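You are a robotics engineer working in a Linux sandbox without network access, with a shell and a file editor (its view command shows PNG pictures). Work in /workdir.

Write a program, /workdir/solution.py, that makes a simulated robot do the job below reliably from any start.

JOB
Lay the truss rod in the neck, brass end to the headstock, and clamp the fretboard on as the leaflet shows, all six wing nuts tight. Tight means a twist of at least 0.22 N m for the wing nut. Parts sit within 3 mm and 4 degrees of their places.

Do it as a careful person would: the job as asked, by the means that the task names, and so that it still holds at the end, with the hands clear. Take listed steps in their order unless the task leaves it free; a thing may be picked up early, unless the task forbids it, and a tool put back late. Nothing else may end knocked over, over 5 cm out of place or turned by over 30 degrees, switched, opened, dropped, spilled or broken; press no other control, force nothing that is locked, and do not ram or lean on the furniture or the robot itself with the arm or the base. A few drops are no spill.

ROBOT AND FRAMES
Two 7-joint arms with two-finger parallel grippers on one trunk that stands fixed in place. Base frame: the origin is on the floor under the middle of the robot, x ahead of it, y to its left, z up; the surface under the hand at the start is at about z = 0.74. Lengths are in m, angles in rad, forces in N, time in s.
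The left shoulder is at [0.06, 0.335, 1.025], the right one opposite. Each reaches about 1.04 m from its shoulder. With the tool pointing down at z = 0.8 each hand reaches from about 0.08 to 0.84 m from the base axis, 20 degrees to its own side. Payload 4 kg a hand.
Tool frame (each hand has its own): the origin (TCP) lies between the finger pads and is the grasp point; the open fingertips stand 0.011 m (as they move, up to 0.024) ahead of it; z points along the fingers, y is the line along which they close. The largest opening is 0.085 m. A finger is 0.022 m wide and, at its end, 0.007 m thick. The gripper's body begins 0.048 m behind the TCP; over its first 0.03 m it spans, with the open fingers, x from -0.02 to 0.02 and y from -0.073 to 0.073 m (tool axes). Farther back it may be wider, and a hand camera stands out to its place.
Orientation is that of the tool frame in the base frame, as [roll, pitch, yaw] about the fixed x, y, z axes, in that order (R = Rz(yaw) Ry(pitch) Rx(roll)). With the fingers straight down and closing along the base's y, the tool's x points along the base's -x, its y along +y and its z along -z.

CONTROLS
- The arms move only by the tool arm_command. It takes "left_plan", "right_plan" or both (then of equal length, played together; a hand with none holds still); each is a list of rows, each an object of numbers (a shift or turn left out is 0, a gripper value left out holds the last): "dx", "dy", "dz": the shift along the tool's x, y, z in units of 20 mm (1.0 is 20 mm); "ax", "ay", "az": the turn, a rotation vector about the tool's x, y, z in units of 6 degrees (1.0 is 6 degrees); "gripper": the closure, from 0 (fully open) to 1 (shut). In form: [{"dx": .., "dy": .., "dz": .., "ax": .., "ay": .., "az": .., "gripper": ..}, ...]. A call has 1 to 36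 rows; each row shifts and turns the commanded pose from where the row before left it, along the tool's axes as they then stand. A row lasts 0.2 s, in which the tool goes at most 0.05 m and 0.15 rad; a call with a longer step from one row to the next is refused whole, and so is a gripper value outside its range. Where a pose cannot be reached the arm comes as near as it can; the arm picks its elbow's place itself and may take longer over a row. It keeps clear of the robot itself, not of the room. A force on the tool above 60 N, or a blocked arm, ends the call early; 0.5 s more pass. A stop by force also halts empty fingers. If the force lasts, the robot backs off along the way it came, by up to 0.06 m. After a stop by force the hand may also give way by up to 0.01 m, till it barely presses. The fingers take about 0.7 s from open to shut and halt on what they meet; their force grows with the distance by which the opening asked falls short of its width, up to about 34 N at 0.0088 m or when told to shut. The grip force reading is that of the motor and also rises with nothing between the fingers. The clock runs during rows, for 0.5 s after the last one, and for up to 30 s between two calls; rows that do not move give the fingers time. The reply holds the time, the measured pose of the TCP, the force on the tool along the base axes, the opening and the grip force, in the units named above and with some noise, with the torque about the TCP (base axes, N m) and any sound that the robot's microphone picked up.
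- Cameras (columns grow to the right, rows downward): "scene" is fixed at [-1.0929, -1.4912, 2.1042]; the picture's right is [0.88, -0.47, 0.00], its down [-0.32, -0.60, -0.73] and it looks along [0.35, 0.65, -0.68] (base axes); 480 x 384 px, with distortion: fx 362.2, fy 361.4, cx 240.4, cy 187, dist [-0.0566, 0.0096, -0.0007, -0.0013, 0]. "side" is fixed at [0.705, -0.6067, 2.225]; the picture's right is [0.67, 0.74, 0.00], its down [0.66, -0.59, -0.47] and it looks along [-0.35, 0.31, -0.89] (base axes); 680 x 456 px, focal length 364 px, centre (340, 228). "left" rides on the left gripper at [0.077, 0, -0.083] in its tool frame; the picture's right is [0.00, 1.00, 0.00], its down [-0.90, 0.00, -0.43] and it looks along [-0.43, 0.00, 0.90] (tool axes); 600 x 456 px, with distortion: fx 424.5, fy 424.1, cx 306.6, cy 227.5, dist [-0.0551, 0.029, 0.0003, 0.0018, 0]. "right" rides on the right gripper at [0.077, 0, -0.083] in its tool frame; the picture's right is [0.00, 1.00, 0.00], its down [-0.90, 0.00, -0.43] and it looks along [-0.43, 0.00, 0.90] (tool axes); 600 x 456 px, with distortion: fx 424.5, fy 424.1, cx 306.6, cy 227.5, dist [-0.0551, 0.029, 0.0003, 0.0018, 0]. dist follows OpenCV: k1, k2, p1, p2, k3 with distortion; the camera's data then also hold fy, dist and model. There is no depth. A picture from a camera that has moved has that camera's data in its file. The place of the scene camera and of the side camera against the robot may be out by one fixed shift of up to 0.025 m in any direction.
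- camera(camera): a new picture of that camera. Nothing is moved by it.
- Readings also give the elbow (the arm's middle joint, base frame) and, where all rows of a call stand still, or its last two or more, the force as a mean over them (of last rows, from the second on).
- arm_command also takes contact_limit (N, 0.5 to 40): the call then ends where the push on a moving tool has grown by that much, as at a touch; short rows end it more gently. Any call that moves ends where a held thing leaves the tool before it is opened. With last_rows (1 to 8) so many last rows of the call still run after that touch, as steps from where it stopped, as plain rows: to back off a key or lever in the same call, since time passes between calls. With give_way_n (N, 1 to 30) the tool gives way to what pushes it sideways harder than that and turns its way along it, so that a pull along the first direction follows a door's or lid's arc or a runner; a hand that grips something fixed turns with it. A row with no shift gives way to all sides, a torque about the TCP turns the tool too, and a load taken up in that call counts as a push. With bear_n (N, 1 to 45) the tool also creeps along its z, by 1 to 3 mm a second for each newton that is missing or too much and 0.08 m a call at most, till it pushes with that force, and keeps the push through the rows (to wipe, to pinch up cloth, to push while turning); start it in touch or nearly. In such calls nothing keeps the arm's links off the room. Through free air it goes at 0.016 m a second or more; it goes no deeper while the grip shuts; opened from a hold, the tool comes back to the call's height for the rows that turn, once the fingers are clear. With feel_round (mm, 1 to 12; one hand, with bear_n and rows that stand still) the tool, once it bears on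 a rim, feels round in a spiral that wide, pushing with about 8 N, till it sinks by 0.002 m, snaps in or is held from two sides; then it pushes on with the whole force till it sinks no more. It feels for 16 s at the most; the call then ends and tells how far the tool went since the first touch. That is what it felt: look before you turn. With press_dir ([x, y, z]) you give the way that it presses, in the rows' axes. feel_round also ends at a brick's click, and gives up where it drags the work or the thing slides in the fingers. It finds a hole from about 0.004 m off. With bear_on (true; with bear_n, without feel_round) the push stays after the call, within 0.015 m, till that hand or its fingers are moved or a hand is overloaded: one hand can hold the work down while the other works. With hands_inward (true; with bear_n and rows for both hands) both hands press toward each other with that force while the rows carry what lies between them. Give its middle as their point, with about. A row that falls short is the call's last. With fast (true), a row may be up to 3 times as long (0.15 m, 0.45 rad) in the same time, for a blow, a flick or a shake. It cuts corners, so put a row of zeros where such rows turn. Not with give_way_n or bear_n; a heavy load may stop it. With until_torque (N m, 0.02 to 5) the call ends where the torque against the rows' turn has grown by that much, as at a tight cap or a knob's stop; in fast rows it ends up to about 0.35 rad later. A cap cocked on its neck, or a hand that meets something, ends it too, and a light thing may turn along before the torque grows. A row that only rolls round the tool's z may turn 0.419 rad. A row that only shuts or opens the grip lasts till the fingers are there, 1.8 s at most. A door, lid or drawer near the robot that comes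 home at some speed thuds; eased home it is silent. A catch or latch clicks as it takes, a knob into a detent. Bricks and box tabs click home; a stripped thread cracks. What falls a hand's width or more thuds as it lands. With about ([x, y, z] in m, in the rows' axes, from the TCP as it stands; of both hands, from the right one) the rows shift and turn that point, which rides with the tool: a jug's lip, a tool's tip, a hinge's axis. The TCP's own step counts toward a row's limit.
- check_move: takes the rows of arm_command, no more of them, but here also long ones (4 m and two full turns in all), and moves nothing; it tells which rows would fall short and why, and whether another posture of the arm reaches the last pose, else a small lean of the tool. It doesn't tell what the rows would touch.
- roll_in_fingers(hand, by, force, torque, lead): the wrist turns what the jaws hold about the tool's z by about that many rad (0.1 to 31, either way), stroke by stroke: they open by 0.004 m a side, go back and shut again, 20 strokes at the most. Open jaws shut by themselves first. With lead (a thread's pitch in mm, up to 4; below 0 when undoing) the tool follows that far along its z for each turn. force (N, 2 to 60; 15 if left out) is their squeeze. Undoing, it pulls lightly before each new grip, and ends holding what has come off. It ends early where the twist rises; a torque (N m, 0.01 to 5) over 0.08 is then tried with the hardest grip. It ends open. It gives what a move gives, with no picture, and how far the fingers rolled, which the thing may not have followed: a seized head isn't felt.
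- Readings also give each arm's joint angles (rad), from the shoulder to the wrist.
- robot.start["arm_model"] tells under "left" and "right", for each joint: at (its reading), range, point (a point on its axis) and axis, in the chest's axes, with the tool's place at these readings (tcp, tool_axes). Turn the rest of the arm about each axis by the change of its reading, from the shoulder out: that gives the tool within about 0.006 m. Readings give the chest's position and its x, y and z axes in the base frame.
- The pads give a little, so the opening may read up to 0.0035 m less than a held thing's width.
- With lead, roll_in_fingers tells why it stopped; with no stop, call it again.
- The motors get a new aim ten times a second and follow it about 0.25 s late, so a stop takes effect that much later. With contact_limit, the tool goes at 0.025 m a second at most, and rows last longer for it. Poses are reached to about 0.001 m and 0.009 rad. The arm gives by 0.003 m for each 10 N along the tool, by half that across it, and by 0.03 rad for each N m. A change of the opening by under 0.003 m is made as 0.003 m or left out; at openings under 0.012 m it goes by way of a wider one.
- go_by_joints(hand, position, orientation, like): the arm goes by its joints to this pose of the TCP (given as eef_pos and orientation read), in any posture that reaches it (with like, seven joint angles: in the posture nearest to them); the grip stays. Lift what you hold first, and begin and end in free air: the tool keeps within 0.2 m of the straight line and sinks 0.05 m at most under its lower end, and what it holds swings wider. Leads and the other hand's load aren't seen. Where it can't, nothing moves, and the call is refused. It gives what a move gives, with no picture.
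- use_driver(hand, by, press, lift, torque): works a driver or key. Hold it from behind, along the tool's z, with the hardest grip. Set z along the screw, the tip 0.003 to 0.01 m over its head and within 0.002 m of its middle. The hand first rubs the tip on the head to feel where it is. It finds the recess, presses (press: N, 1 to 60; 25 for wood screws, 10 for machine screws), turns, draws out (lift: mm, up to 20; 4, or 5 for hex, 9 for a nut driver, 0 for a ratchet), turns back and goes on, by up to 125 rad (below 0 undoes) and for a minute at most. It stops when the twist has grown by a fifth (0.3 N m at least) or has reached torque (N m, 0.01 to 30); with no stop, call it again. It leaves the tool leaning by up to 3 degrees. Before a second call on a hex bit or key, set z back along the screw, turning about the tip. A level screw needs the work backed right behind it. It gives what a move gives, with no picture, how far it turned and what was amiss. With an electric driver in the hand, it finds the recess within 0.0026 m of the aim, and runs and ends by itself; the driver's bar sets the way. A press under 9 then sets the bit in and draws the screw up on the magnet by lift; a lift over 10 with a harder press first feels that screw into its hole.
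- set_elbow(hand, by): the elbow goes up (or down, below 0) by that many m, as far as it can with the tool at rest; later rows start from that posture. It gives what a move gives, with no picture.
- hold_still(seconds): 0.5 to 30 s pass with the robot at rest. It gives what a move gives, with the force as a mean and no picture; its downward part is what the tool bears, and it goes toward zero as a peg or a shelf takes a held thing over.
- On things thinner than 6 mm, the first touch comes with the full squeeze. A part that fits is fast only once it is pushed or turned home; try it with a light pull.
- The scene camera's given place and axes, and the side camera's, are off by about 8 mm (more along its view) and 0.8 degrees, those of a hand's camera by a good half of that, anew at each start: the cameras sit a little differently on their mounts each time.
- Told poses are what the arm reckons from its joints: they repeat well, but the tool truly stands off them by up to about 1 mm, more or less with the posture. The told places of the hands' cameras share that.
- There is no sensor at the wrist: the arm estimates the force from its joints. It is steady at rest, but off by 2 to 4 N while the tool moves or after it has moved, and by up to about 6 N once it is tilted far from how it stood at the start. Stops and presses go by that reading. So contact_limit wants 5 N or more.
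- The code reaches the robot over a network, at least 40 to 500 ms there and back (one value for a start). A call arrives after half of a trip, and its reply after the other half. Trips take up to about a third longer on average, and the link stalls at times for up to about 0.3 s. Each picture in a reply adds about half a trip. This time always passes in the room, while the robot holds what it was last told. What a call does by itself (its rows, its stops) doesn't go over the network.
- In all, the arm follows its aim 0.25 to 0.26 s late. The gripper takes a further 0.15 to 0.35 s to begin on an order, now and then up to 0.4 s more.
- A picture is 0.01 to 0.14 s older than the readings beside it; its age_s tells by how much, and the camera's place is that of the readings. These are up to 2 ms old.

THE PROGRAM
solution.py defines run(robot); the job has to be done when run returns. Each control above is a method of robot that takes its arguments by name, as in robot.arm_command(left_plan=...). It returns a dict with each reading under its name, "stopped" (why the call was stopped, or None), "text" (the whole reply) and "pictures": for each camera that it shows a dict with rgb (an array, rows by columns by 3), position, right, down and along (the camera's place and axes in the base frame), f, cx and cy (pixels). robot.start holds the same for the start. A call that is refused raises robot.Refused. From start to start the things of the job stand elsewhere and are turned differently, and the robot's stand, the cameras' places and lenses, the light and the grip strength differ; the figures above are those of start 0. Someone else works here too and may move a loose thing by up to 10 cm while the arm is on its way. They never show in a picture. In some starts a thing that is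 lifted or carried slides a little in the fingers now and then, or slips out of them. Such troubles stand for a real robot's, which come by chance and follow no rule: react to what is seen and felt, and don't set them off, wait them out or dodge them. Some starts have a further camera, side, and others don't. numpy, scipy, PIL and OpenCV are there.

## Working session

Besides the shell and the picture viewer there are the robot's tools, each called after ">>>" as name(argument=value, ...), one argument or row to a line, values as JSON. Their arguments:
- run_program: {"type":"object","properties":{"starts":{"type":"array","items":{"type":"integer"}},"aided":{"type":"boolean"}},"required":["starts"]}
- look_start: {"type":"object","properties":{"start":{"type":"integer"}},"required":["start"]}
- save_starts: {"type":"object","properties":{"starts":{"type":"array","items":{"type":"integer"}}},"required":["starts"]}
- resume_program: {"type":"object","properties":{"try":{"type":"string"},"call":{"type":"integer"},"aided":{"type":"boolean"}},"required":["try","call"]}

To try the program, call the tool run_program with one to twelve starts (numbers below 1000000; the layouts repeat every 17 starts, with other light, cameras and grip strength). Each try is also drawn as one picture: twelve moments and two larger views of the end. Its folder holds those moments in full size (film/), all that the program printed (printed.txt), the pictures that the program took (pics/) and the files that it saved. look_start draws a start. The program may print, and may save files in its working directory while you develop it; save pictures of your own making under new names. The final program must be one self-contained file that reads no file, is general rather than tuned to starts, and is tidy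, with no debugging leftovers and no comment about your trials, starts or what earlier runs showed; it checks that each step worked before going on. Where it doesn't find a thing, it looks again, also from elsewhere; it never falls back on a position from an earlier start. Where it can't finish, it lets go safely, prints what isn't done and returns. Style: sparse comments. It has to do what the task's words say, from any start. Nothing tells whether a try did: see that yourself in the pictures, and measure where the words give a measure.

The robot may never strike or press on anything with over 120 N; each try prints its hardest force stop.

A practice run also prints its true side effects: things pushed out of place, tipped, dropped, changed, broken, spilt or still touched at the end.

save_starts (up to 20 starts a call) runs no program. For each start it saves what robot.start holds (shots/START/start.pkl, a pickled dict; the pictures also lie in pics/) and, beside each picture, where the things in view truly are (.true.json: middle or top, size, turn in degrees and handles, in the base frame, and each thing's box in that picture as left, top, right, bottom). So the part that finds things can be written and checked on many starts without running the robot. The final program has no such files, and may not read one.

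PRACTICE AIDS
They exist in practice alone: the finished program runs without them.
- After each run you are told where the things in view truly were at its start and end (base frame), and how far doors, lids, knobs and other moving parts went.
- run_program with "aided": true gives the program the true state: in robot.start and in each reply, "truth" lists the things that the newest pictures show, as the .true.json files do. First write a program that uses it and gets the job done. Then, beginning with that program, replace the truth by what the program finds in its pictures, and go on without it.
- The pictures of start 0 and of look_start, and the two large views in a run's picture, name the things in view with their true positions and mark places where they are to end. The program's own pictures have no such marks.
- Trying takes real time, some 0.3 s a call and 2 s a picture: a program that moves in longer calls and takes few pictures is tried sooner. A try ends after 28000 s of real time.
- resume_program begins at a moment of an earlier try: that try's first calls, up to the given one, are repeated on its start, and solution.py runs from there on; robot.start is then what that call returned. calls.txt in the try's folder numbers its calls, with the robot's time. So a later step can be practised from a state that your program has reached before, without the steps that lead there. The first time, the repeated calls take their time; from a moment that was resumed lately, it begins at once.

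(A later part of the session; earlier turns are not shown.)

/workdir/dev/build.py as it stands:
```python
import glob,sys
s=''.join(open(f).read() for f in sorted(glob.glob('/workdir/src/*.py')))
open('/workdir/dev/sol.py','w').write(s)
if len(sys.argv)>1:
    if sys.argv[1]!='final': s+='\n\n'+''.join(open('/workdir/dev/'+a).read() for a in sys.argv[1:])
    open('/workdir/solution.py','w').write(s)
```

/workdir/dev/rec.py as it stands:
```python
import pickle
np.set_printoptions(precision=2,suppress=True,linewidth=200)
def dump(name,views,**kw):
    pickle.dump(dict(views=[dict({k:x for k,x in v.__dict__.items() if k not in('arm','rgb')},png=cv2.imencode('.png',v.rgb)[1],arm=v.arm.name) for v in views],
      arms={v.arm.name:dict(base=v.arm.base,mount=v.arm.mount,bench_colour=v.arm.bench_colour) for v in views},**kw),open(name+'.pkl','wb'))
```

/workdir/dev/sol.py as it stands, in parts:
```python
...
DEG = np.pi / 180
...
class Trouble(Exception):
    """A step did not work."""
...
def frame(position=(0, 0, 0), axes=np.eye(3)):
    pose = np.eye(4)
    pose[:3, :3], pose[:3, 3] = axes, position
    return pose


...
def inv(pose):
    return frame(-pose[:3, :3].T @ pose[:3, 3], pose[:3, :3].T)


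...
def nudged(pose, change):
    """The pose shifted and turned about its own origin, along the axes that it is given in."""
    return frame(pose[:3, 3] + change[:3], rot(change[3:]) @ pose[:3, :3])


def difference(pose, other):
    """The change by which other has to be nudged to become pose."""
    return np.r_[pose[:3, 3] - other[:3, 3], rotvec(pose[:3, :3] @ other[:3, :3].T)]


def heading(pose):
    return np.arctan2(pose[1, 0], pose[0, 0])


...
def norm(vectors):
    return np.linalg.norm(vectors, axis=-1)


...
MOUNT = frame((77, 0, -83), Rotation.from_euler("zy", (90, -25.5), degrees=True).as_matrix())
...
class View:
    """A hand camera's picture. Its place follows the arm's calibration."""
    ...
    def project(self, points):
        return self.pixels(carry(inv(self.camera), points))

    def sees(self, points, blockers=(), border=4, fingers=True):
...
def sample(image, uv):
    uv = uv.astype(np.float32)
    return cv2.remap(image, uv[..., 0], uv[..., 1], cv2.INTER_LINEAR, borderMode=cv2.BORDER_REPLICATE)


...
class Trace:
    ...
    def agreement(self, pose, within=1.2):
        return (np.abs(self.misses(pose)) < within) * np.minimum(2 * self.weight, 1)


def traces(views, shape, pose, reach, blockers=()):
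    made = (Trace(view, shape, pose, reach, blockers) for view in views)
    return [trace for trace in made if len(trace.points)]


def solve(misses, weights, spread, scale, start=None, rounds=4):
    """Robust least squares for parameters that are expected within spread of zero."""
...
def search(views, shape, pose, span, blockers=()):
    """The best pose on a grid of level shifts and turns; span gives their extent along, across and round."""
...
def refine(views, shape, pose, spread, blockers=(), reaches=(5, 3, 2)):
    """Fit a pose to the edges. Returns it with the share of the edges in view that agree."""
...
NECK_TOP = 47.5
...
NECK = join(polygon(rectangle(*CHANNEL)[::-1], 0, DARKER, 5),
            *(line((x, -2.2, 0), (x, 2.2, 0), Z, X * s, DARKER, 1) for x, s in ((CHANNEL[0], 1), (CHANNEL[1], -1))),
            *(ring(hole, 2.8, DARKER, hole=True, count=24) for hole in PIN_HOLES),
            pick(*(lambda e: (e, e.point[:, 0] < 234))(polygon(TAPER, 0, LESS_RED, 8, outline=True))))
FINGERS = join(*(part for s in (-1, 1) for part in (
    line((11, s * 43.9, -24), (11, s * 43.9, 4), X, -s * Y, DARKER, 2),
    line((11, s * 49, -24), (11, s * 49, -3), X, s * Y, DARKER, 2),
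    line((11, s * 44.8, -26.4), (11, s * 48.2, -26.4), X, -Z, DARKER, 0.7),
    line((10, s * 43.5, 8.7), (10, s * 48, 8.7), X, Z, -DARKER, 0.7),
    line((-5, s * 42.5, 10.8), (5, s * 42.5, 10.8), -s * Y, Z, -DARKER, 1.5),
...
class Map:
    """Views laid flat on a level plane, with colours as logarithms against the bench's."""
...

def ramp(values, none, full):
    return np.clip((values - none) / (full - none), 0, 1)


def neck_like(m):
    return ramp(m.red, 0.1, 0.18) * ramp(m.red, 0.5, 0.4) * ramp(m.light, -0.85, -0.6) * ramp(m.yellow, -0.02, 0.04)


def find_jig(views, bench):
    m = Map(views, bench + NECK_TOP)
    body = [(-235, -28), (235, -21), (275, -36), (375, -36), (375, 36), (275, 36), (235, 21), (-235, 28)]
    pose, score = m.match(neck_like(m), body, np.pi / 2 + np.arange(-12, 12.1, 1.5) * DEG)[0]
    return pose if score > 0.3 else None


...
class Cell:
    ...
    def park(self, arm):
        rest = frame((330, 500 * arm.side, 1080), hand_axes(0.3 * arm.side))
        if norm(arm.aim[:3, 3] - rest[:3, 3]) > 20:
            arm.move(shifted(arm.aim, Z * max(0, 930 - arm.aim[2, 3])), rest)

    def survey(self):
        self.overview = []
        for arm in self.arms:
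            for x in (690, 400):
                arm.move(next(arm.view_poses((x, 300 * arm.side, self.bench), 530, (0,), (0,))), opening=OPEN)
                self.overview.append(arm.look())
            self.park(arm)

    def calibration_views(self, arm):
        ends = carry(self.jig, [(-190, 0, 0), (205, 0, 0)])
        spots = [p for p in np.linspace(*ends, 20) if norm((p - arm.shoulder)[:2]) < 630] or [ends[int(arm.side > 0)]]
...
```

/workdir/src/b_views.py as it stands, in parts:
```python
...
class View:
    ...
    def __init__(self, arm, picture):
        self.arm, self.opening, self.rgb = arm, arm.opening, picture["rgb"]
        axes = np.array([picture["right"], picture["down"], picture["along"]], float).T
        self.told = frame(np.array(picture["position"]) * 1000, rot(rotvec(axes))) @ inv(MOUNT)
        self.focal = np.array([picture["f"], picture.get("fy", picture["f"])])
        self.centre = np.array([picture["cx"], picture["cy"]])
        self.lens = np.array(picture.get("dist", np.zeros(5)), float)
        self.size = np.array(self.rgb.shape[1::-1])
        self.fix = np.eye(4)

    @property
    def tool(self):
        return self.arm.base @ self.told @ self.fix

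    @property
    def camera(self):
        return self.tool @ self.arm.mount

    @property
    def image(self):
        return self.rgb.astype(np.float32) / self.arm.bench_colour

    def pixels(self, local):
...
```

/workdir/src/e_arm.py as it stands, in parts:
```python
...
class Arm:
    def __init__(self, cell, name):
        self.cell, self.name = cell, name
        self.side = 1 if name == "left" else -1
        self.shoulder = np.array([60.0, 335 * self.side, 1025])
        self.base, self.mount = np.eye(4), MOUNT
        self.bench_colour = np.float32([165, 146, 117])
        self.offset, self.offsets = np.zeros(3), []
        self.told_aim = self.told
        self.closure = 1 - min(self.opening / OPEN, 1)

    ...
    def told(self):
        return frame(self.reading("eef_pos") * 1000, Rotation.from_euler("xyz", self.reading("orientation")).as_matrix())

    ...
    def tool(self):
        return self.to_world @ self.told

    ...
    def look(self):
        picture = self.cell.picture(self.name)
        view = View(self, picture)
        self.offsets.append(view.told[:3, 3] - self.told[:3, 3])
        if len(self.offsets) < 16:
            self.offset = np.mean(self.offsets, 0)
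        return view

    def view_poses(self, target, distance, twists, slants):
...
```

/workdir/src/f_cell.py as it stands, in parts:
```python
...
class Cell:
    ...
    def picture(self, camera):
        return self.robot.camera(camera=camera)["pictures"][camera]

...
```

View /workdir/view/a.png

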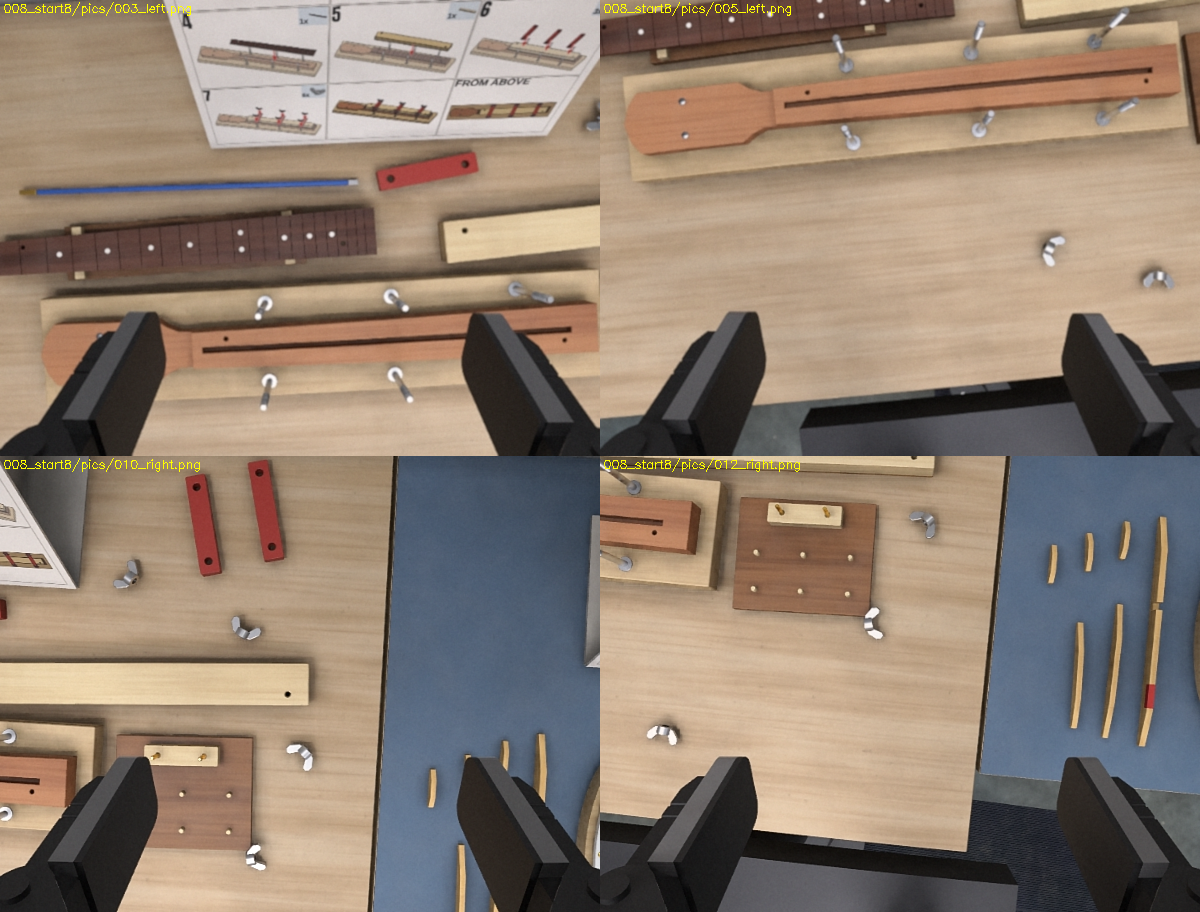

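View /workdir/view/b.png

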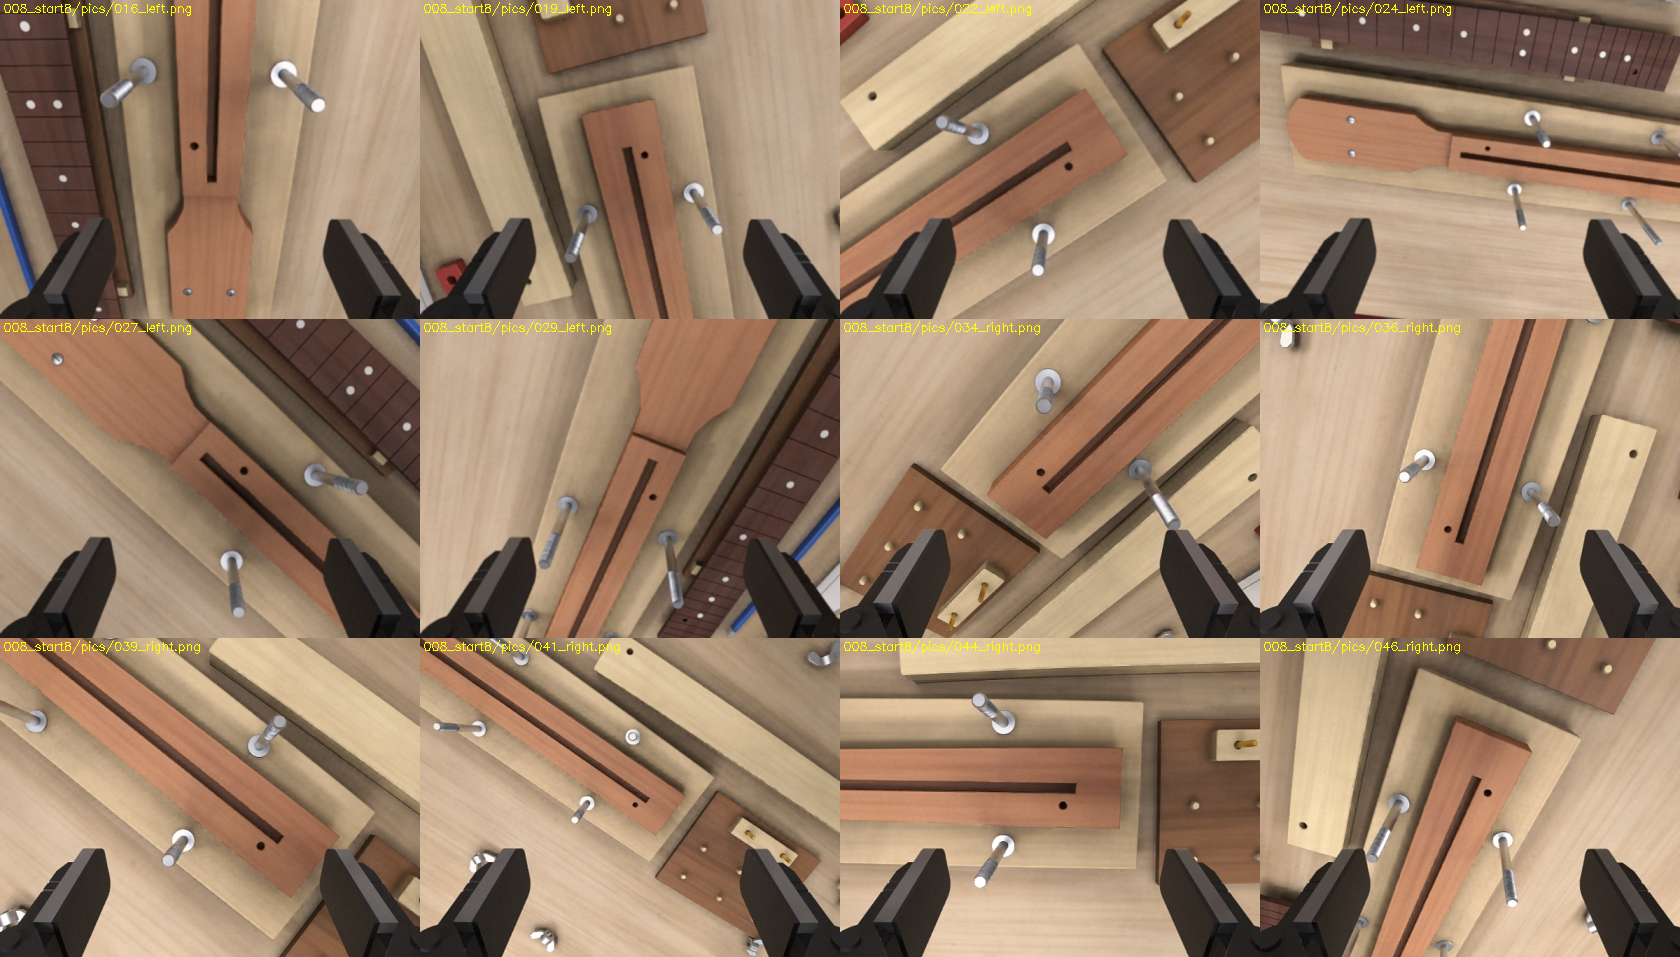

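```bash
cd /workdir; python3 - <<'E'
s=open('src/f_cell.py').read()
s+='''
    def calibrate(self, views):
        """Fit the cameras' mounts, the arms' places and the jig to pictures of the neck and of the fingers."""
        first, middle = self.jig, frame(self.jig[:3, 3])
        spread = 2 * [5, 5, 5, 0.01, 0.01, 0.01, 1.2, 1.2, 1.2, 0.001, 0.001, 0.001] + [10, 10, 5, 2e-4, 2e-4, 0.03]

        def apply(x):
            for arm, own in zip(self.arms, x[:24].reshape(2, 12)):
                arm.mount, arm.base = nudged(MOUNT, own[:6]), nudged(middle, own[6:]) @ inv(middle)
            self.jig = nudged(first, x[24:])

        def misses(x, neck, fingers):
            apply(x)
            return np.concatenate([t.misses(self.jig) for t in neck] + [t.misses(None) for t in fingers])

        neck = []
        for view in views:
            pose = search([view], NECK, first, (16, 16, 1.5 * DEG))
            pose, share = refine([view], NECK, pose, (5, 5, 5, 0.01, 0.01, 0.02))
            neck += traces([view], NECK, pose, 2) if share > 0.5 else []
        x, fingers = np.zeros(30), []
        for scale, reach in ((3, 5), (1.2, 3), (0.7, 2), (0.5, 2)):
            if len(neck) < 8:
                raise Trouble("the neck is not seen clearly")
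            weights = np.concatenate([t.weight for t in neck] + [0.3 * t.weight for t in fingers])
            x = solve(lambda x: misses(x, neck, fingers), weights, spread, scale, x, 2)
            apply(x)
            neck, fingers = traces(views, NECK, self.jig, reach), traces(views, FINGERS, None, 3 * reach)
        self.bench = self.jig[2, 3] - NECK_TOP
        if np.concatenate([t.agreement(self.jig) for t in neck]).mean() < 0.6:
            raise Trouble("the cameras' pictures of the neck do not agree")
'''
s=s.replace('''            self.park(arm)

    def calibration_views''','''            self.park(arm)
            arm.bench_colour = bench_colour(self.overview[-2:], self.bench)

    def calibration_views''')
open('src/f_cell.py','w').write(s)
s=open('src/d_find.py').read()
s=s.replace('''def ramp(''','''def bench_colour(views, bench):
    """The commonest colour in front of the robot."""
    points = np.array([(x, y, bench) for x in range(300, 900, 10) for y in range(-400, 400, 10)], float)
    colours = np.log(1.0 + np.concatenate([sample(v.rgb, v.project(points[v.sees(points)])[None])[0] for v in views]))
    spots = np.c_[np.diff(colours) / 0.04, colours[:, 1] / 0.15]
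    near = norm(spots[::20, None] - spots) < 1
    return np.exp(colours[near[near.sum(1).argmax()]].mean(0)).astype(np.float32)


def ramp(''')
open('src/d_find.py','w').write(s)
E
cat > dev/off.py <<'E'
import sys,pickle,glob,json,time; sys.path.insert(0,'/workdir/dev')
from sol import *
import sol
np.set_printoptions(precision=2,suppress=True,linewidth=200)
class FakeRobot:
    def __init__(s): s.start=pickle.load(open('/workdir/shots/0/start.pkl','rb'))
def load(f,c=None):
    d=pickle.load(open(f,'rb'))
    if c is None:
        c=Cell(FakeRobot())
        for n,a in d['arms'].items(): getattr(c,n).__dict__.update(a)
    vs=[]
    for v in d['views']:
        w=View.__new__(View); w.__dict__.update(v); w.rgb=cv2.imdecode(v['png'],1); w.arm=getattr(c,v['arm']); vs.append(w)
    return c,vs,d
def draw(view,items,scale=1,crop=None):
    """items: (shape,pose[,colour])"""
    im=cv2.resize(view.rgb[...,::-1].copy(),None,fx=scale,fy=scale,interpolation=cv2.INTER_CUBIC)
    for it in items:
        for t in traces([view],it[0],it[1],2):
            for uv,a in zip(t.uv,t.agreement(it[1])):
                p=(uv+.5)*scale-.5
                cv2.circle(im,(int(p[0]*16),int(p[1]*16)),12,(0,255,0) if a>.5 else (255,0,255),-1,cv2.LINE_AA,4)
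    if crop is not None:
        p,h=crop; u,v=np.int32(view.project(np.array([p]))[0]*scale); h=int(h*scale)
        im=cv2.copyMakeBorder(im,h,h,h,h,0); u=np.clip(u,0,600*scale); v=np.clip(v,0,456*scale); im=im[v:v+2*h,u:u+2*h]
    return im
def sheet(ims,out,cols):
    h=max(i.shape[0] for i in ims); w=max(i.shape[1] for i in ims)
    M=np.zeros(((len(ims)+cols-1)//cols*h,min(cols,len(ims))*w,3),np.uint8)
    for k,i in enumerate(ims):
        r,c=divmod(k,cols); M[r*h:r*h+i.shape[0],c*w:c*w+i.shape[1]]=i
    cv2.imwrite('/workdir/view/'+out,M)
E
cat > dev/t8.py <<'E'
from off import *
for r in sys.argv[1:]:
    c,ov,d=load(r+'/survey.pkl'); _,vs,_=load(r+'/cal.pkl',c)
    for a in c.arms: a.bench_colour=bench_colour([v for v in ov if v.arm is a],740)
    c.jig=find_jig(ov,740); t=time.time(); c.calibrate(vs)
    print(r,'%.1fs'%(time.time()-t),c.jig[:3,3],'%.2f'%(heading(c.jig)/DEG))
    for a in c.arms:
        V=[v for v in vs if v.arm is a]
        m=difference(a.mount,MOUNT); b=difference(a.base@c.jig,c.jig)
        print('  ',a.bench_colour,m[:3],m[3:]/DEG,'base',b[:3],b[3:]/DEG,np.array([t.agreement(c.jig).mean() for t in traces(V,NECK,c.jig,2)]),'%.2f'%np.mean([t.agreement(None).mean() for t in traces(V,FINGERS,None,3)]))
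E
python3 dev/build.py; python3 dev/t8.py runs/008_start8 runs/008_start9
```

```text
runs/008_start8 0.9s [555.87 204.1  787.5 ] 90.00
   [195.64 170.55 143.78] [ 1.59 -1.94  1.05] [ 0.08 -0.19 -0.16] base [ 0.11 -1.03 -0.11] [ 0.01  0.01 -0.  ] [1.   1.   1.   0.99 0.99 1.  ] 0.98
   [194.24 168.13 140.4 ] [-2.57 -0.19  0.5 ] [-0.09  0.16 -0.05] base [-0.13  1.03  0.11] [-0.02  0.01  0.  ] [1. 1. 1. 1. 1. 1.] 0.98
runs/008_start9 1.0s [557.62 -93.61 787.98] 90.10
   [150.15 124.06  95.41] [ 1.5  -5.25  2.34] [-0.27  0.25  0.08] base [-0.16  0.89  0.79] [ 0.01  0.   -0.05] [0.86 1.   1.   1.   1.   1.  ] 0.97
   [150.21 132.13 106.14] [-0.13  1.01  9.02] [ 0.27  0.3  -0.06] base [ 0.08 -0.9  -0.82] [-0.    0.    0.05] [1.   0.99 1.   0.99 1.   1.  ] 0.99
```

```bash
cd /workdir; python3 - <<'E'
s=open('src/e_arm.py').read()
s=s.replace('''        self.offset, self.offsets = np.zeros(3), []
''','''        self.offset = np.array(cell.readings["pictures"][name]["position"]) * 1000 - (self.told @ MOUNT)[:3, 3]
''')
s=s.replace('''    @property
    def to_world(self):
        return self.base @ frame(self.offset)

''','').replace('self.to_world','self.base')
s=s.replace('''        picture = self.cell.picture(self.name)
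        view = View(self, picture)
        self.offsets.append(view.told[:3, 3] - self.told[:3, 3])
        if len(self.offsets) < 16:
            self.offset = np.mean(self.offsets, 0)
        return view
''','''        return View(self, self.cell.picture(self.name))
''')
open('src/e_arm.py','w').write(s)
s=open('src/b_views.py').read()
s=s.replace('frame(np.array(picture["position"]) * 1000, rot','frame(np.array(picture["position"]) * 1000 - arm.offset, rot')
s=s.replace('''        self.fix = np.eye(4)
''','').replace(' @ self.fix','')
open('src/b_views.py','w').write(s)
s=open('src/f_cell.py').read()
s=s.replace('1.2, 1.2, 1.2, 0.001','0.4, 0.4, 0.4, 0.001')
open('src/f_cell.py','w').write(s)
E
python3 dev/build.py; python3 - <<'E'
import sys; sys.path.insert(0,'/workdir/dev')
from off import *
for k in (8,9):
    class R: start=pickle.load(open(f'shots/{k}/start.pkl','rb'))
    c=Cell(R); print(c.left.offset,c.right.offset)
t=json.load(open(glob.glob('/workdir/shots/0/pics/*side.true.json')[0]))
print(type(t)); 
for x in (t if isinstance(t,list) else t['things']): print(x)
E
head -30 runs/008_start8/calls.txt | cut -c1-150
```

```text
[-0.8   0.19  0.1 ] [-0.6  -2.11  0.1 ]
[ 1.   0.1 -0.2] [0.23 1.89 0.11]
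<class 'dict'>
{'name': 'blue truss rod', 'centre': [0.773, 0.376, 0.745], 'size': [0.425, 0.006, 0.009], 'yaw': -89.0, 'tilt': 0, 'foot_top_z': [0.74, 0.749], 'box': [488, 231, 547, 295]}
{'name': 'slotted rosewood fretboard', 'centre': [0.697, 0.354, 0.76], 'size': [0.47, 0.057, 0.006], 'yaw': -86.0, 'tilt': 0, 'foot_top_z': [0.757, 0.763], 'box': [466, 214, 535, 293]}
{'name': 'long maple caul', 'centre': [0.689, -0.137, 0.752], 'size': [0.44, 0.05, 0.024], 'yaw': -92.0, 'tilt': 0, 'foot_top_z': [0.74, 0.764], 'box': [380, 288, 468, 372]}
{'name': 'brass locating pin', 'centre': [0.604, -0.231, 0.766], 'size': [0.005, 0.005, 0.03], 'yaw': -88.0, 'tilt': 0, 'foot_top_z': [0.751, 0.781]}
{'name': 'brass locating pin', 'centre': [0.606, -0.287, 0.766], 'size': [0.005, 0.005, 0.03], 'yaw': -88.0, 'tilt': 0, 'foot_top_z': [0.751, 0.781]}
{'name': 'red clamp bar', 'centre': [0.758, 0.031, 0.746], 'size': [0.025, 0.124, 0.012], 'yaw': -8.0, 'tilt': 0, 'foot_top_z': [0.74, 0.752], 'box': [452, 301, 479, 324]}
{'name': 'red clamp bar', 'centre': [0.759, -0.156, 0.746], 'size': [0.025, 0.124, 0.012], 'yaw': 0.0, 'tilt': 0, 'foot_top_z': [0.74, 0.752], 'box': [423, 332, 448, 359]}
{'name': 'red clamp bar', 'centre': [0.879, -0.212, 0.746], 'size': [0.025, 0.124, 0.012], 'yaw': 5.0, 'tilt': 0, 'foot_top_z': [0.74, 0.752], 'box': [438, 365, 463, 396]}
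{'name': 'wing nut', 'centre': [0.433, -0.005, 0.748], 'size': [0.039, 0.017, 0.021], 'yaw': -54.0, 'tilt': 90, 'foot_top_z': [0.74, 0.757]}
{'name': 'wing nut', 'centre': [0.694, -0.403, 0.748], 'size': [0.039, 0.017, 0.021], 'yaw': 45.0, 'tilt': 90, 'foot_top_z': [0.74, 0.757], 'box': [374, 375, 384, 381]}
{'name': 'wing nut', 'centre': [0.761, -0.27, 0.748], 'size': [0.039, 0.017, 0.021], 'yaw': 4.0, 'tilt': 90, 'foot_top_z': [0.74, 0.757], 'box': [411, 362, 420, 372]}
{'name': 'wing nut', 'centre': [0.545, -0.194, 0.757], 'size': [0.039, 0.017, 0.021], 'yaw': -39.0, 'tilt': 90, 'foot_top_z': [0.743, 0.771]}
{'name': 'wing nut', 'centre': [0.774, -0.331, 0.748], 'size': [0.039, 0.017, 0.021], 'yaw': 120.0, 'tilt': 90, 'foot_top_z': [0.74, 0.757], 'box': [405, 375, 412, 387]}
{'name': 'wing nut board', 'centre': [0.557, -0.261, 0.75], 'size': [0.17, 0.14, 0.021], 'yaw': -88.0, 'tilt': 0, 'foot_top_z': [0.74, 0.761], 'box': [352, 306, 407, 353]}
{'name': 'neck clamping jig', 'centre': [0.557, 0.19, 0.79], 'size': [0.68, 0.13, 0.101], 'yaw': -90.0, 'tilt': 0, 'foot_top_z': [0.74, 0.841], 'box': [393, 198, 512, 318]}
{'name': 'short brace', 'centre': [0.567, -0.564, 0.745], 'size': [0.048, 0.006, 0.011], 'yaw': 0.0, 'tilt': 0, 'foot_top_z': [0.74, 0.751]}
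1 6.7 s arm_command
2 6.9 s camera
3 10.0 s arm_command
4 10.3 s camera
5 13.2 s arm_command
6 19.9 s arm_command
7 20.2 s camera
8 23.1 s arm_command
9 23.4 s camera
10 26.3 s arm_command
11 31.1 s arm_command
12 31.4 s camera
13 34.8 s arm_command
14 35.1 s camera
15 39.1 s arm_command
16 39.4 s camera
17 42.9 s arm_command
18 43.2 s camera
19 46.1 s arm_command
20 46.4 s camera
21 50.1 s arm_command
22 50.4 s camera
23 54.5 s arm_command
24 60.0 s arm_command
25 60.3 s camera
26 62.8 s arm_command
27 63.1 s camera
28 67.0 s arm_command
29 67.3 s camera
30 69.4 s arm_command
```

```bash
cd /workdir; cat > dev/m1.py <<'E'
def run(robot):
    c=Cell(robot); c.survey()
    c.jig=find_jig(c.overview,c.bench)
    V=c.calibration_views(c.left)+c.calibration_views(c.right)
    dump('cal',V,jig=c.jig)
    c.calibrate(V); print('jig',c.jig[:3,3],'%.2f'%(heading(c.jig)/DEG),[difference(a.base@c.jig,c.jig)[:3] for a in c.arms])
    dump('survey',c.overview,jig=c.jig)
E
python3 dev/build.py rec.py m1.py
```

```text
(no output)
```

>>> run_program(
  starts=[0,1,14,5],
  aided=true,
)

```text
start 0: the program ran to its end; ended at 81 s after 36 calls; force stops 0; side effects: none; picture: runs/009_start0/film.png
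truly, at the start (base frame, m): blue truss rod middle [0.773, 0.376, 0.745], turned -89.0 degrees; slotted rosewood fretboard middle [0.697, 0.354, 0.76], turned -86.0 degrees; long maple caul middle [0.689, -0.137, 0.752], turned -92.0 degrees; brass locating pin middle [0.604, -0.231, 0.766], turned -88.0 degrees; brass locating pin middle [0.606, -0.287, 0.766], turned -88.0 degrees; red clamp bar middle [0.758, 0.031, 0.746], turned -8.0 degrees; red clamp bar middle [0.759, -0.156, 0.746], turned 0.0 degrees; red clamp bar middle [0.879, -0.212, 0.746], turned 5.0 degrees; wing nut middle [0.433, -0.005, 0.748], turned -54.0 degrees; wing nut middle [0.694, -0.403, 0.748], turned 45.0 degrees; wing nut middle [0.761, -0.27, 0.748], turned 4.0 degrees; wing nut middle [0.545, -0.194, 0.757], turned -39.0 degrees; wing nut middle [0.774, -0.331, 0.748], turned 120.0 degrees; wing nut board middle [0.557, -0.261, 0.75], turned -88.0 degrees; neck clamping jig middle [0.557, 0.19, 0.79], turned -90.0 degrees; short brace middle [0.567, -0.564, 0.745], turned 0.0 degrees
truly, at the end (base frame, m): blue truss rod middle [0.773, 0.376, 0.745], turned -89.0 degrees; slotted rosewood fretboard middle [0.697, 0.354, 0.76], turned -86.0 degrees; long maple caul middle [0.689, -0.137, 0.752], turned -92.0 degrees; red clamp bar middle [0.758, 0.031, 0.746], turned -8.0 degrees; red clamp bar middle [0.759, -0.156, 0.746], turned 0.0 degrees; red clamp bar middle [0.879, -0.212, 0.746], turned 5.0 degrees; wing nut middle [0.694, -0.403, 0.748], turned 45.0 degrees; wing nut middle [0.761, -0.27, 0.748], turned 4.0 degrees; wing nut middle [0.774, -0.331, 0.748], turned 120.0 degrees; short tone bar middle [0.432, -0.608, 0.747], turned 2.0 degrees; long tone bar middle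 [0.442, -0.652, 0.747], turned -1.0 degrees; red-marked cross brace middle [0.497, -0.698, 0.747], turned 0.0 degrees
jig [556.99 105.59 786.7 ] 90.08 [array([ 0.09, -0.14,  0.22]), array([-0.11,  0.14, -0.22])]

start 1: the program ran to its end; ended at 72 s after 36 calls; force stops 0; side effects: none; picture: runs/009_start1/film.png
truly, at the start (base frame, m): blue truss rod middle [0.75, 0.329, 0.745], turned -89.0 degrees; slotted rosewood fretboard middle [0.679, 0.37, 0.76], turned -89.0 degrees; long maple caul middle [0.682, -0.139, 0.752], turned -91.0 degrees; brass locating pin middle [0.58, -0.224, 0.766], turned -86.0 degrees; brass locating pin middle [0.584, -0.28, 0.766], turned -86.0 degrees; red clamp bar middle [0.757, 0.01, 0.746], turned 0.0 degrees; red clamp bar middle [0.773, -0.173, 0.746], turned 179.0 degrees; red clamp bar middle [0.781, -0.378, 0.746], turned 164.0 degrees; wing nut middle [0.587, -0.412, 0.748], turned -131.0 degrees; wing nut middle [0.387, -0.269, 0.748], turned 166.0 degrees; wing nut middle [0.38, -0.386, 0.748], turned -76.0 degrees; wing nut middle [0.516, -0.24, 0.757], turned 133.0 degrees; wing nut middle [0.747, -0.063, 0.75], turned 80.0 degrees; wing nut middle [0.919, -0.142, 0.748], turned -78.0 degrees; neck clamping jig middle [0.557, 0.19, 0.79], turned -90.0 degrees; wing nut board middle [0.534, -0.256, 0.75], turned -86.0 degrees
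truly, at the end (base frame, m): blue truss rod middle [0.75, 0.329, 0.745], turned -89.0 degrees; slotted rosewood fretboard middle [0.679, 0.37, 0.76], turned -89.0 degrees; long maple caul middle [0.682, -0.139, 0.752], turned -91.0 degrees; red clamp bar middle [0.757, 0.01, 0.746], turned 0.0 degrees; red clamp bar middle [0.773, -0.173, 0.746], turned 179.0 degrees; red clamp bar middle [0.781, -0.378, 0.746], turned 164.0 degrees; wing nut middle [0.587, -0.412, 0.748], turned -131.0 degrees; wing nut middle [0.387, -0.269, 0.748], turned 166.0 degrees; wing nut middle [0.38, -0.386, 0.748], turned -76.0 degrees; wing nut middle [0.516, -0.24, 0.757], turned 133.0 degrees; wing nut middle [0.747, -0.063, 0.75], turned 80.0 degrees; wing nut middle [0.919, -0.142, 0.748], turned -78.0 degrees; short tone bar middle [0.432, -0.608, 0.747], turned 2.0 degrees; long tone bar middle [0.442, -0.652, 0.747], turned -1.0 degrees; short brace middle [0.567, -0.564, 0.745], turned 0.0 degrees; red-marked cross brace middle [0.497, -0.698, 0.747], turned 0.0 degrees
jig [556.79 147.14 784.65] 90.06 [array([-0.82, -0.07,  0.18]), array([ 0.81,  0.07, -0.16])]

start 14: the program ran to its end; ended at 74 s after 36 calls; force stops 0; side effects: none; picture: runs/009_start14/film.png
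truly, at the start (base frame, m): blue truss rod middle [0.759, 0.336, 0.745], turned -88.0 degrees; slotted rosewood fretboard middle [0.684, 0.377, 0.76], turned -94.0 degrees; long maple caul middle [0.689, -0.146, 0.752], turned -93.0 degrees; brass locating pin middle [0.584, -0.244, 0.766], turned -85.0 degrees; brass locating pin middle [0.589, -0.3, 0.766], turned -85.0 degrees; red clamp bar middle [0.757, 0.01, 0.746], turned 0.0 degrees; red clamp bar middle [0.757, -0.145, 0.746], turned 0.0 degrees; red clamp bar middle [0.836, -0.226, 0.746], turned -34.0 degrees; wing nut middle [0.489, -0.405, 0.748], turned 160.0 degrees; wing nut middle [0.587, -0.18, 0.75], turned 15.0 degrees; wing nut middle [0.57, -0.372, 0.748], turned 35.0 degrees; wing nut middle [0.757, -0.352, 0.748], turned -93.0 degrees; wing nut middle [0.351, -0.322, 0.748], turned 16.0 degrees; wing nut middle [0.431, -0.15, 0.748], turned 13.0 degrees; wing nut board middle [0.539, -0.276, 0.75], turned -85.0 degrees; short brace middle [0.567, -0.564, 0.745], turned 0.0 degrees
truly, at the end (base frame, m): blue truss rod middle [0.759, 0.336, 0.745], turned -88.0 degrees; slotted rosewood fretboard middle [0.684, 0.377, 0.76], turned -94.0 degrees; long maple caul middle [0.689, -0.146, 0.752], turned -93.0 degrees; red clamp bar middle [0.757, 0.01, 0.746], turned 0.0 degrees; red clamp bar middle [0.757, -0.145, 0.746], turned 0.0 degrees; red clamp bar middle [0.836, -0.226, 0.746], turned -34.0 degrees; wing nut middle [0.587, -0.18, 0.75], turned 15.0 degrees; wing nut middle [0.757, -0.352, 0.748], turned -93.0 degrees; wing nut middle [0.351, -0.322, 0.748], turned 16.0 degrees; wing nut middle [0.431, -0.15, 0.748], turned 13.0 degrees; short tone bar middle [0.432, -0.608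, 0.747], turned 2.0 degrees; long tone bar middle [0.442, -0.652, 0.747], turned -1.0 degrees; red-marked cross brace middle [0.497, -0.698, 0.747], turned 0.0 degrees
jig [556.74 104.75 787.44] 89.99 [array([-0.54,  0.69, -0.11]), array([ 0.54, -0.68,  0.11])]

start 5: the program ran to its end; ended at 81 s after 36 calls; force stops 0; side effects: none; picture: runs/009_start5/film.png
truly, at the start (base frame, m): blue truss rod middle [0.772, 0.327, 0.745], turned -90.0 degrees; slotted rosewood fretboard middle [0.685, 0.388, 0.76], turned -90.0 degrees; long maple caul middle [0.684, -0.15, 0.752], turned -90.0 degrees; brass locating pin middle [0.591, -0.225, 0.766], turned -89.0 degrees; brass locating pin middle [0.592, -0.281, 0.766], turned -89.0 degrees; red clamp bar middle [0.741, 0.006, 0.746], turned -3.0 degrees; red clamp bar middle [0.813, -0.14, 0.746], turned 91.0 degrees; red clamp bar middle [0.888, -0.305, 0.746], turned 143.0 degrees; wing nut middle [0.396, -0.246, 0.748], turned -1.0 degrees; wing nut middle [0.387, -0.072, 0.748], turned 78.0 degrees; wing nut middle [0.337, -0.133, 0.748], turned -15.0 degrees; wing nut middle [0.764, -0.22, 0.748], turned -138.0 degrees; wing nut middle [0.569, -0.417, 0.748], turned -123.0 degrees; wing nut middle [0.75, -0.298, 0.748], turned -122.0 degrees; neck clamping jig middle [0.557, 0.19, 0.79], turned -90.0 degrees; wing nut board middle [0.544, -0.254, 0.75], turned -89.0 degrees
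truly, at the end (base frame, m): blue truss rod middle [0.772, 0.327, 0.745], turned -90.0 degrees; slotted rosewood fretboard middle [0.685, 0.388, 0.76], turned -90.0 degrees; long maple caul middle [0.684, -0.15, 0.752], turned -90.0 degrees; red clamp bar middle [0.741, 0.006, 0.746], turned -3.0 degrees; red clamp bar middle [0.813, -0.14, 0.746], turned 91.0 degrees; red clamp bar middle [0.888, -0.305, 0.746], turned 143.0 degrees; wing nut middle [0.396, -0.246, 0.748], turned -1.0 degrees; short tone bar middle [0.432, -0.608, 0.747], turned 2.0 degrees; long tone bar middle [0.442, -0.652, 0.747], turned -1.0 degrees; red-marked cross brace middle [0.497, -0.698, 0.747], turned 0.0 degrees
jig [556.8  105.11 786.75] 90.02 [array([0.17, 0.09, 0.07]), array([-0.18, -0.1 , -0.07])]
```

```bash
cd /workdir; cat > dev/t9.py <<'E'
from off import *
ims=[]
for r in sys.argv[1:]:
    c,ov,d=load(r+'/survey.pkl')
    print([a.bench_colour for a in c.arms], find_jig(ov,740)[:3,3])
    m=Map(ov,787)
    a=np.uint8(np.clip(m.rgb[::-1,::-1,::-1]*[117,146,165],0,255)); b=np.uint8(neck_like(m)[::-1,::-1,None]*np.ones(3)*255)
    ims+=[a,b]
sheet(ims,'a.png',2)
E
python3 dev/t9.py runs/009_start1 runs/009_start0 runs/009_start14
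```

```text
[array([185.2 , 171.03, 138.34], dtype=float32), array([166.32, 150.07, 117.06], dtype=float32)] [558.  106.  787.5]
[array([169.71, 144.87, 110.81], dtype=float32), array([173.72, 151.32, 117.79], dtype=float32)] [556.  106.  787.5]
[array([170.13, 155.83, 131.12], dtype=float32), array([138.99, 128.79, 107.37], dtype=float32)] [556.  104.  787.5]
```

View /workdir/view/a.png

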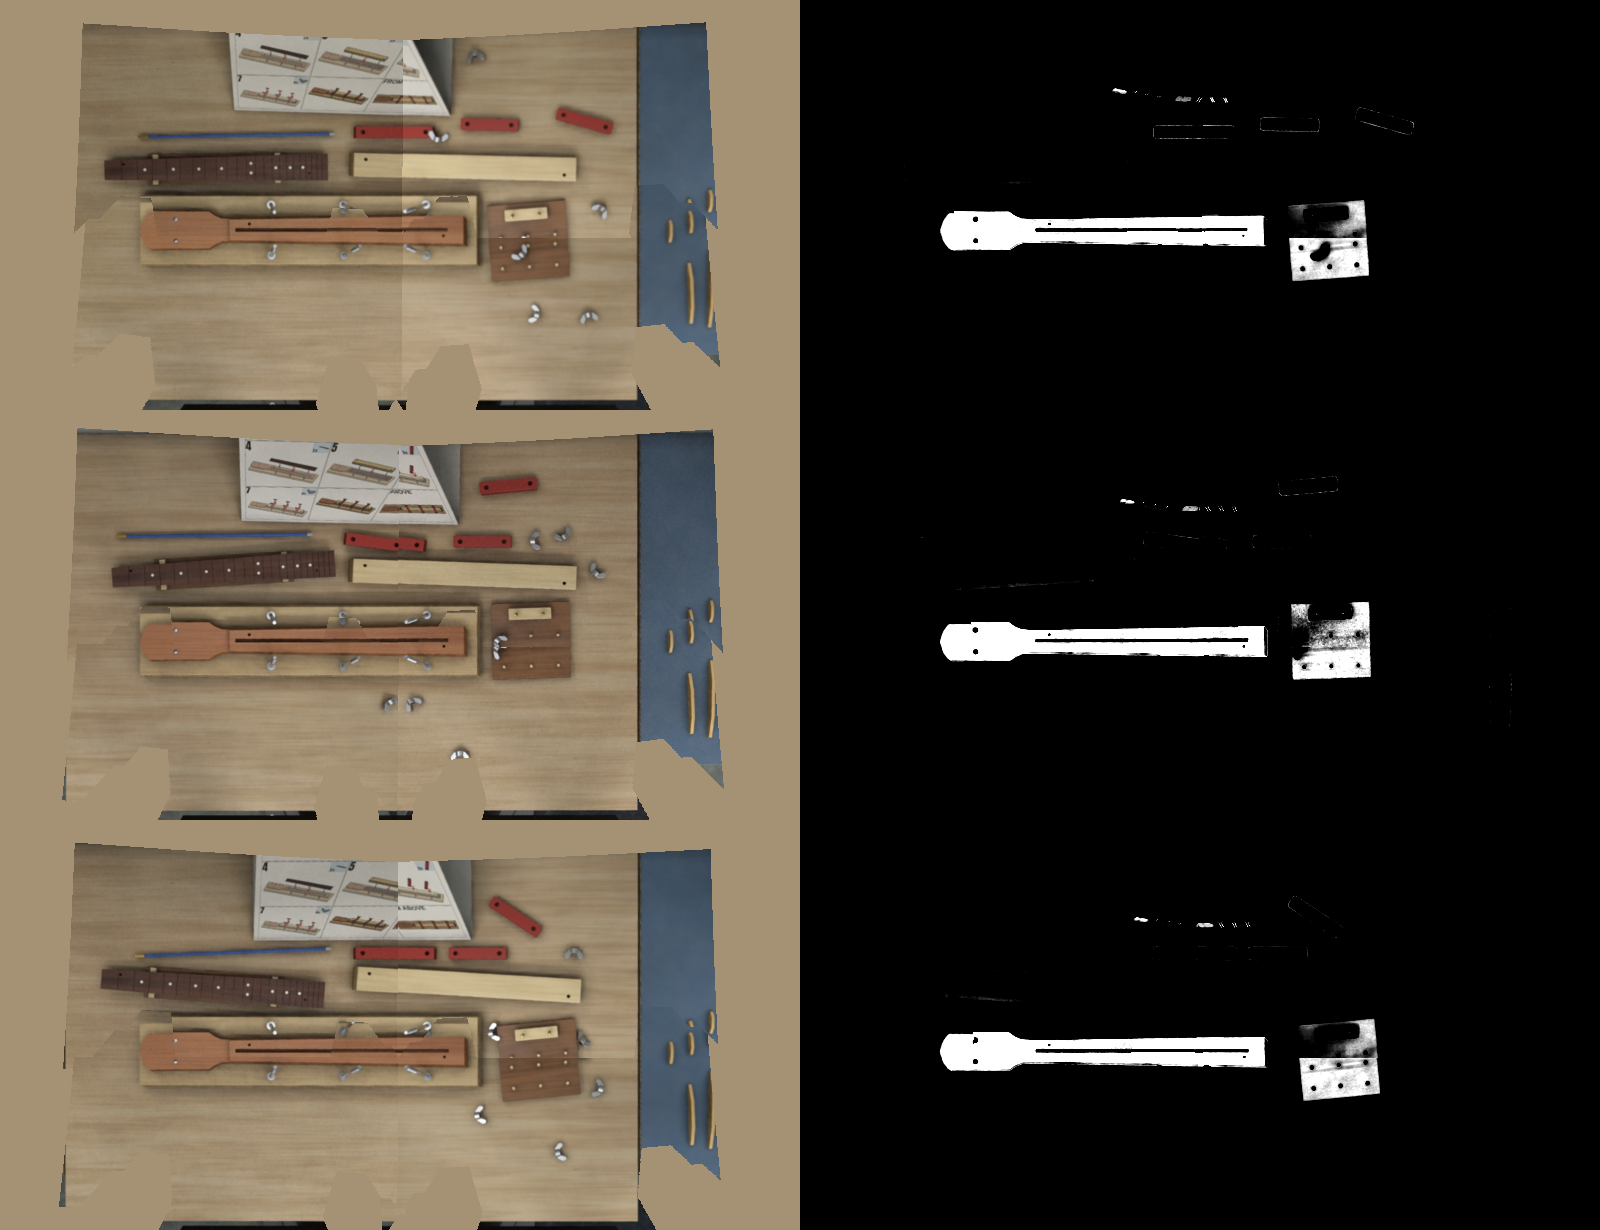

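```bash
cd /workdir; cat > dev/t10.py <<'E'
from off import *
for r in sys.argv[1:]:
    c,vs,d=load(r+'/cal.pkl'); first=d['jig']; print(first[:3,3],heading(first)/DEG)
    ims=[]
    for v in vs:
        p=search([v],NECK,first,(16,16,1.5*DEG)); q,s=refine([v],NECK,p,(5,5,5,.01,.01,.02))
        print(v.arm.name,difference(p,first)[[0,1,5]],difference(q,first),'%.2f'%s); ims.append(cv2.resize(draw(v,[(NECK,q)]),None,fx=.7,fy=.7,interpolation=cv2.INTER_AREA))
sheet(ims,'a.png',4)
E
python3 dev/t10.py runs/009_start1
```

```text
[552.  146.  787.5] 89.99999999999999
left [9.6 0.  0. ] [ 8.47 -0.81  4.93  0.   -0.   -0.  ] 0.55
left [11.2 14.4  0. ] [10.81 13.21  5.62 -0.   -0.   -0.  ] 0.79
left [ 4.8 12.8  0. ] [ 5.47 14.19  5.68 -0.   -0.   -0.  ] 0.71
left [-1.6   6.4  -0.01] [-0.3   5.51  0.54  0.    0.   -0.01] 0.75
left [0. 0. 0.] [-0.39  1.69  4.62  0.   -0.   -0.  ] 0.63
left [ 3.2  -3.2  -0.01] [ 2.04 -0.59  6.37  0.   -0.   -0.  ] 0.70
right [ 4.8 -4.8  0. ] [ 5.32 -5.44 -1.25  0.    0.   -0.  ] 0.70
right [ 6.4  -6.4  -0.01] [ 6.06 -6.67 -2.37  0.   -0.   -0.  ] 0.81
right [  6.4 -14.4   0. ] [  7.05 -15.05  -2.1   -0.    -0.    -0.  ] 0.99
right [8. 0. 0.] [ 5.6  -1.82 -6.62  0.   -0.   -0.  ] 0.79
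right [  6.4 -11.2   0. ] [  6.22 -12.1   -2.69  -0.    -0.    -0.  ] 0.77
right [3.2 0.  0. ] [ 2.62 -0.91 -3.69  0.   -0.   -0.  ] 0.83
```

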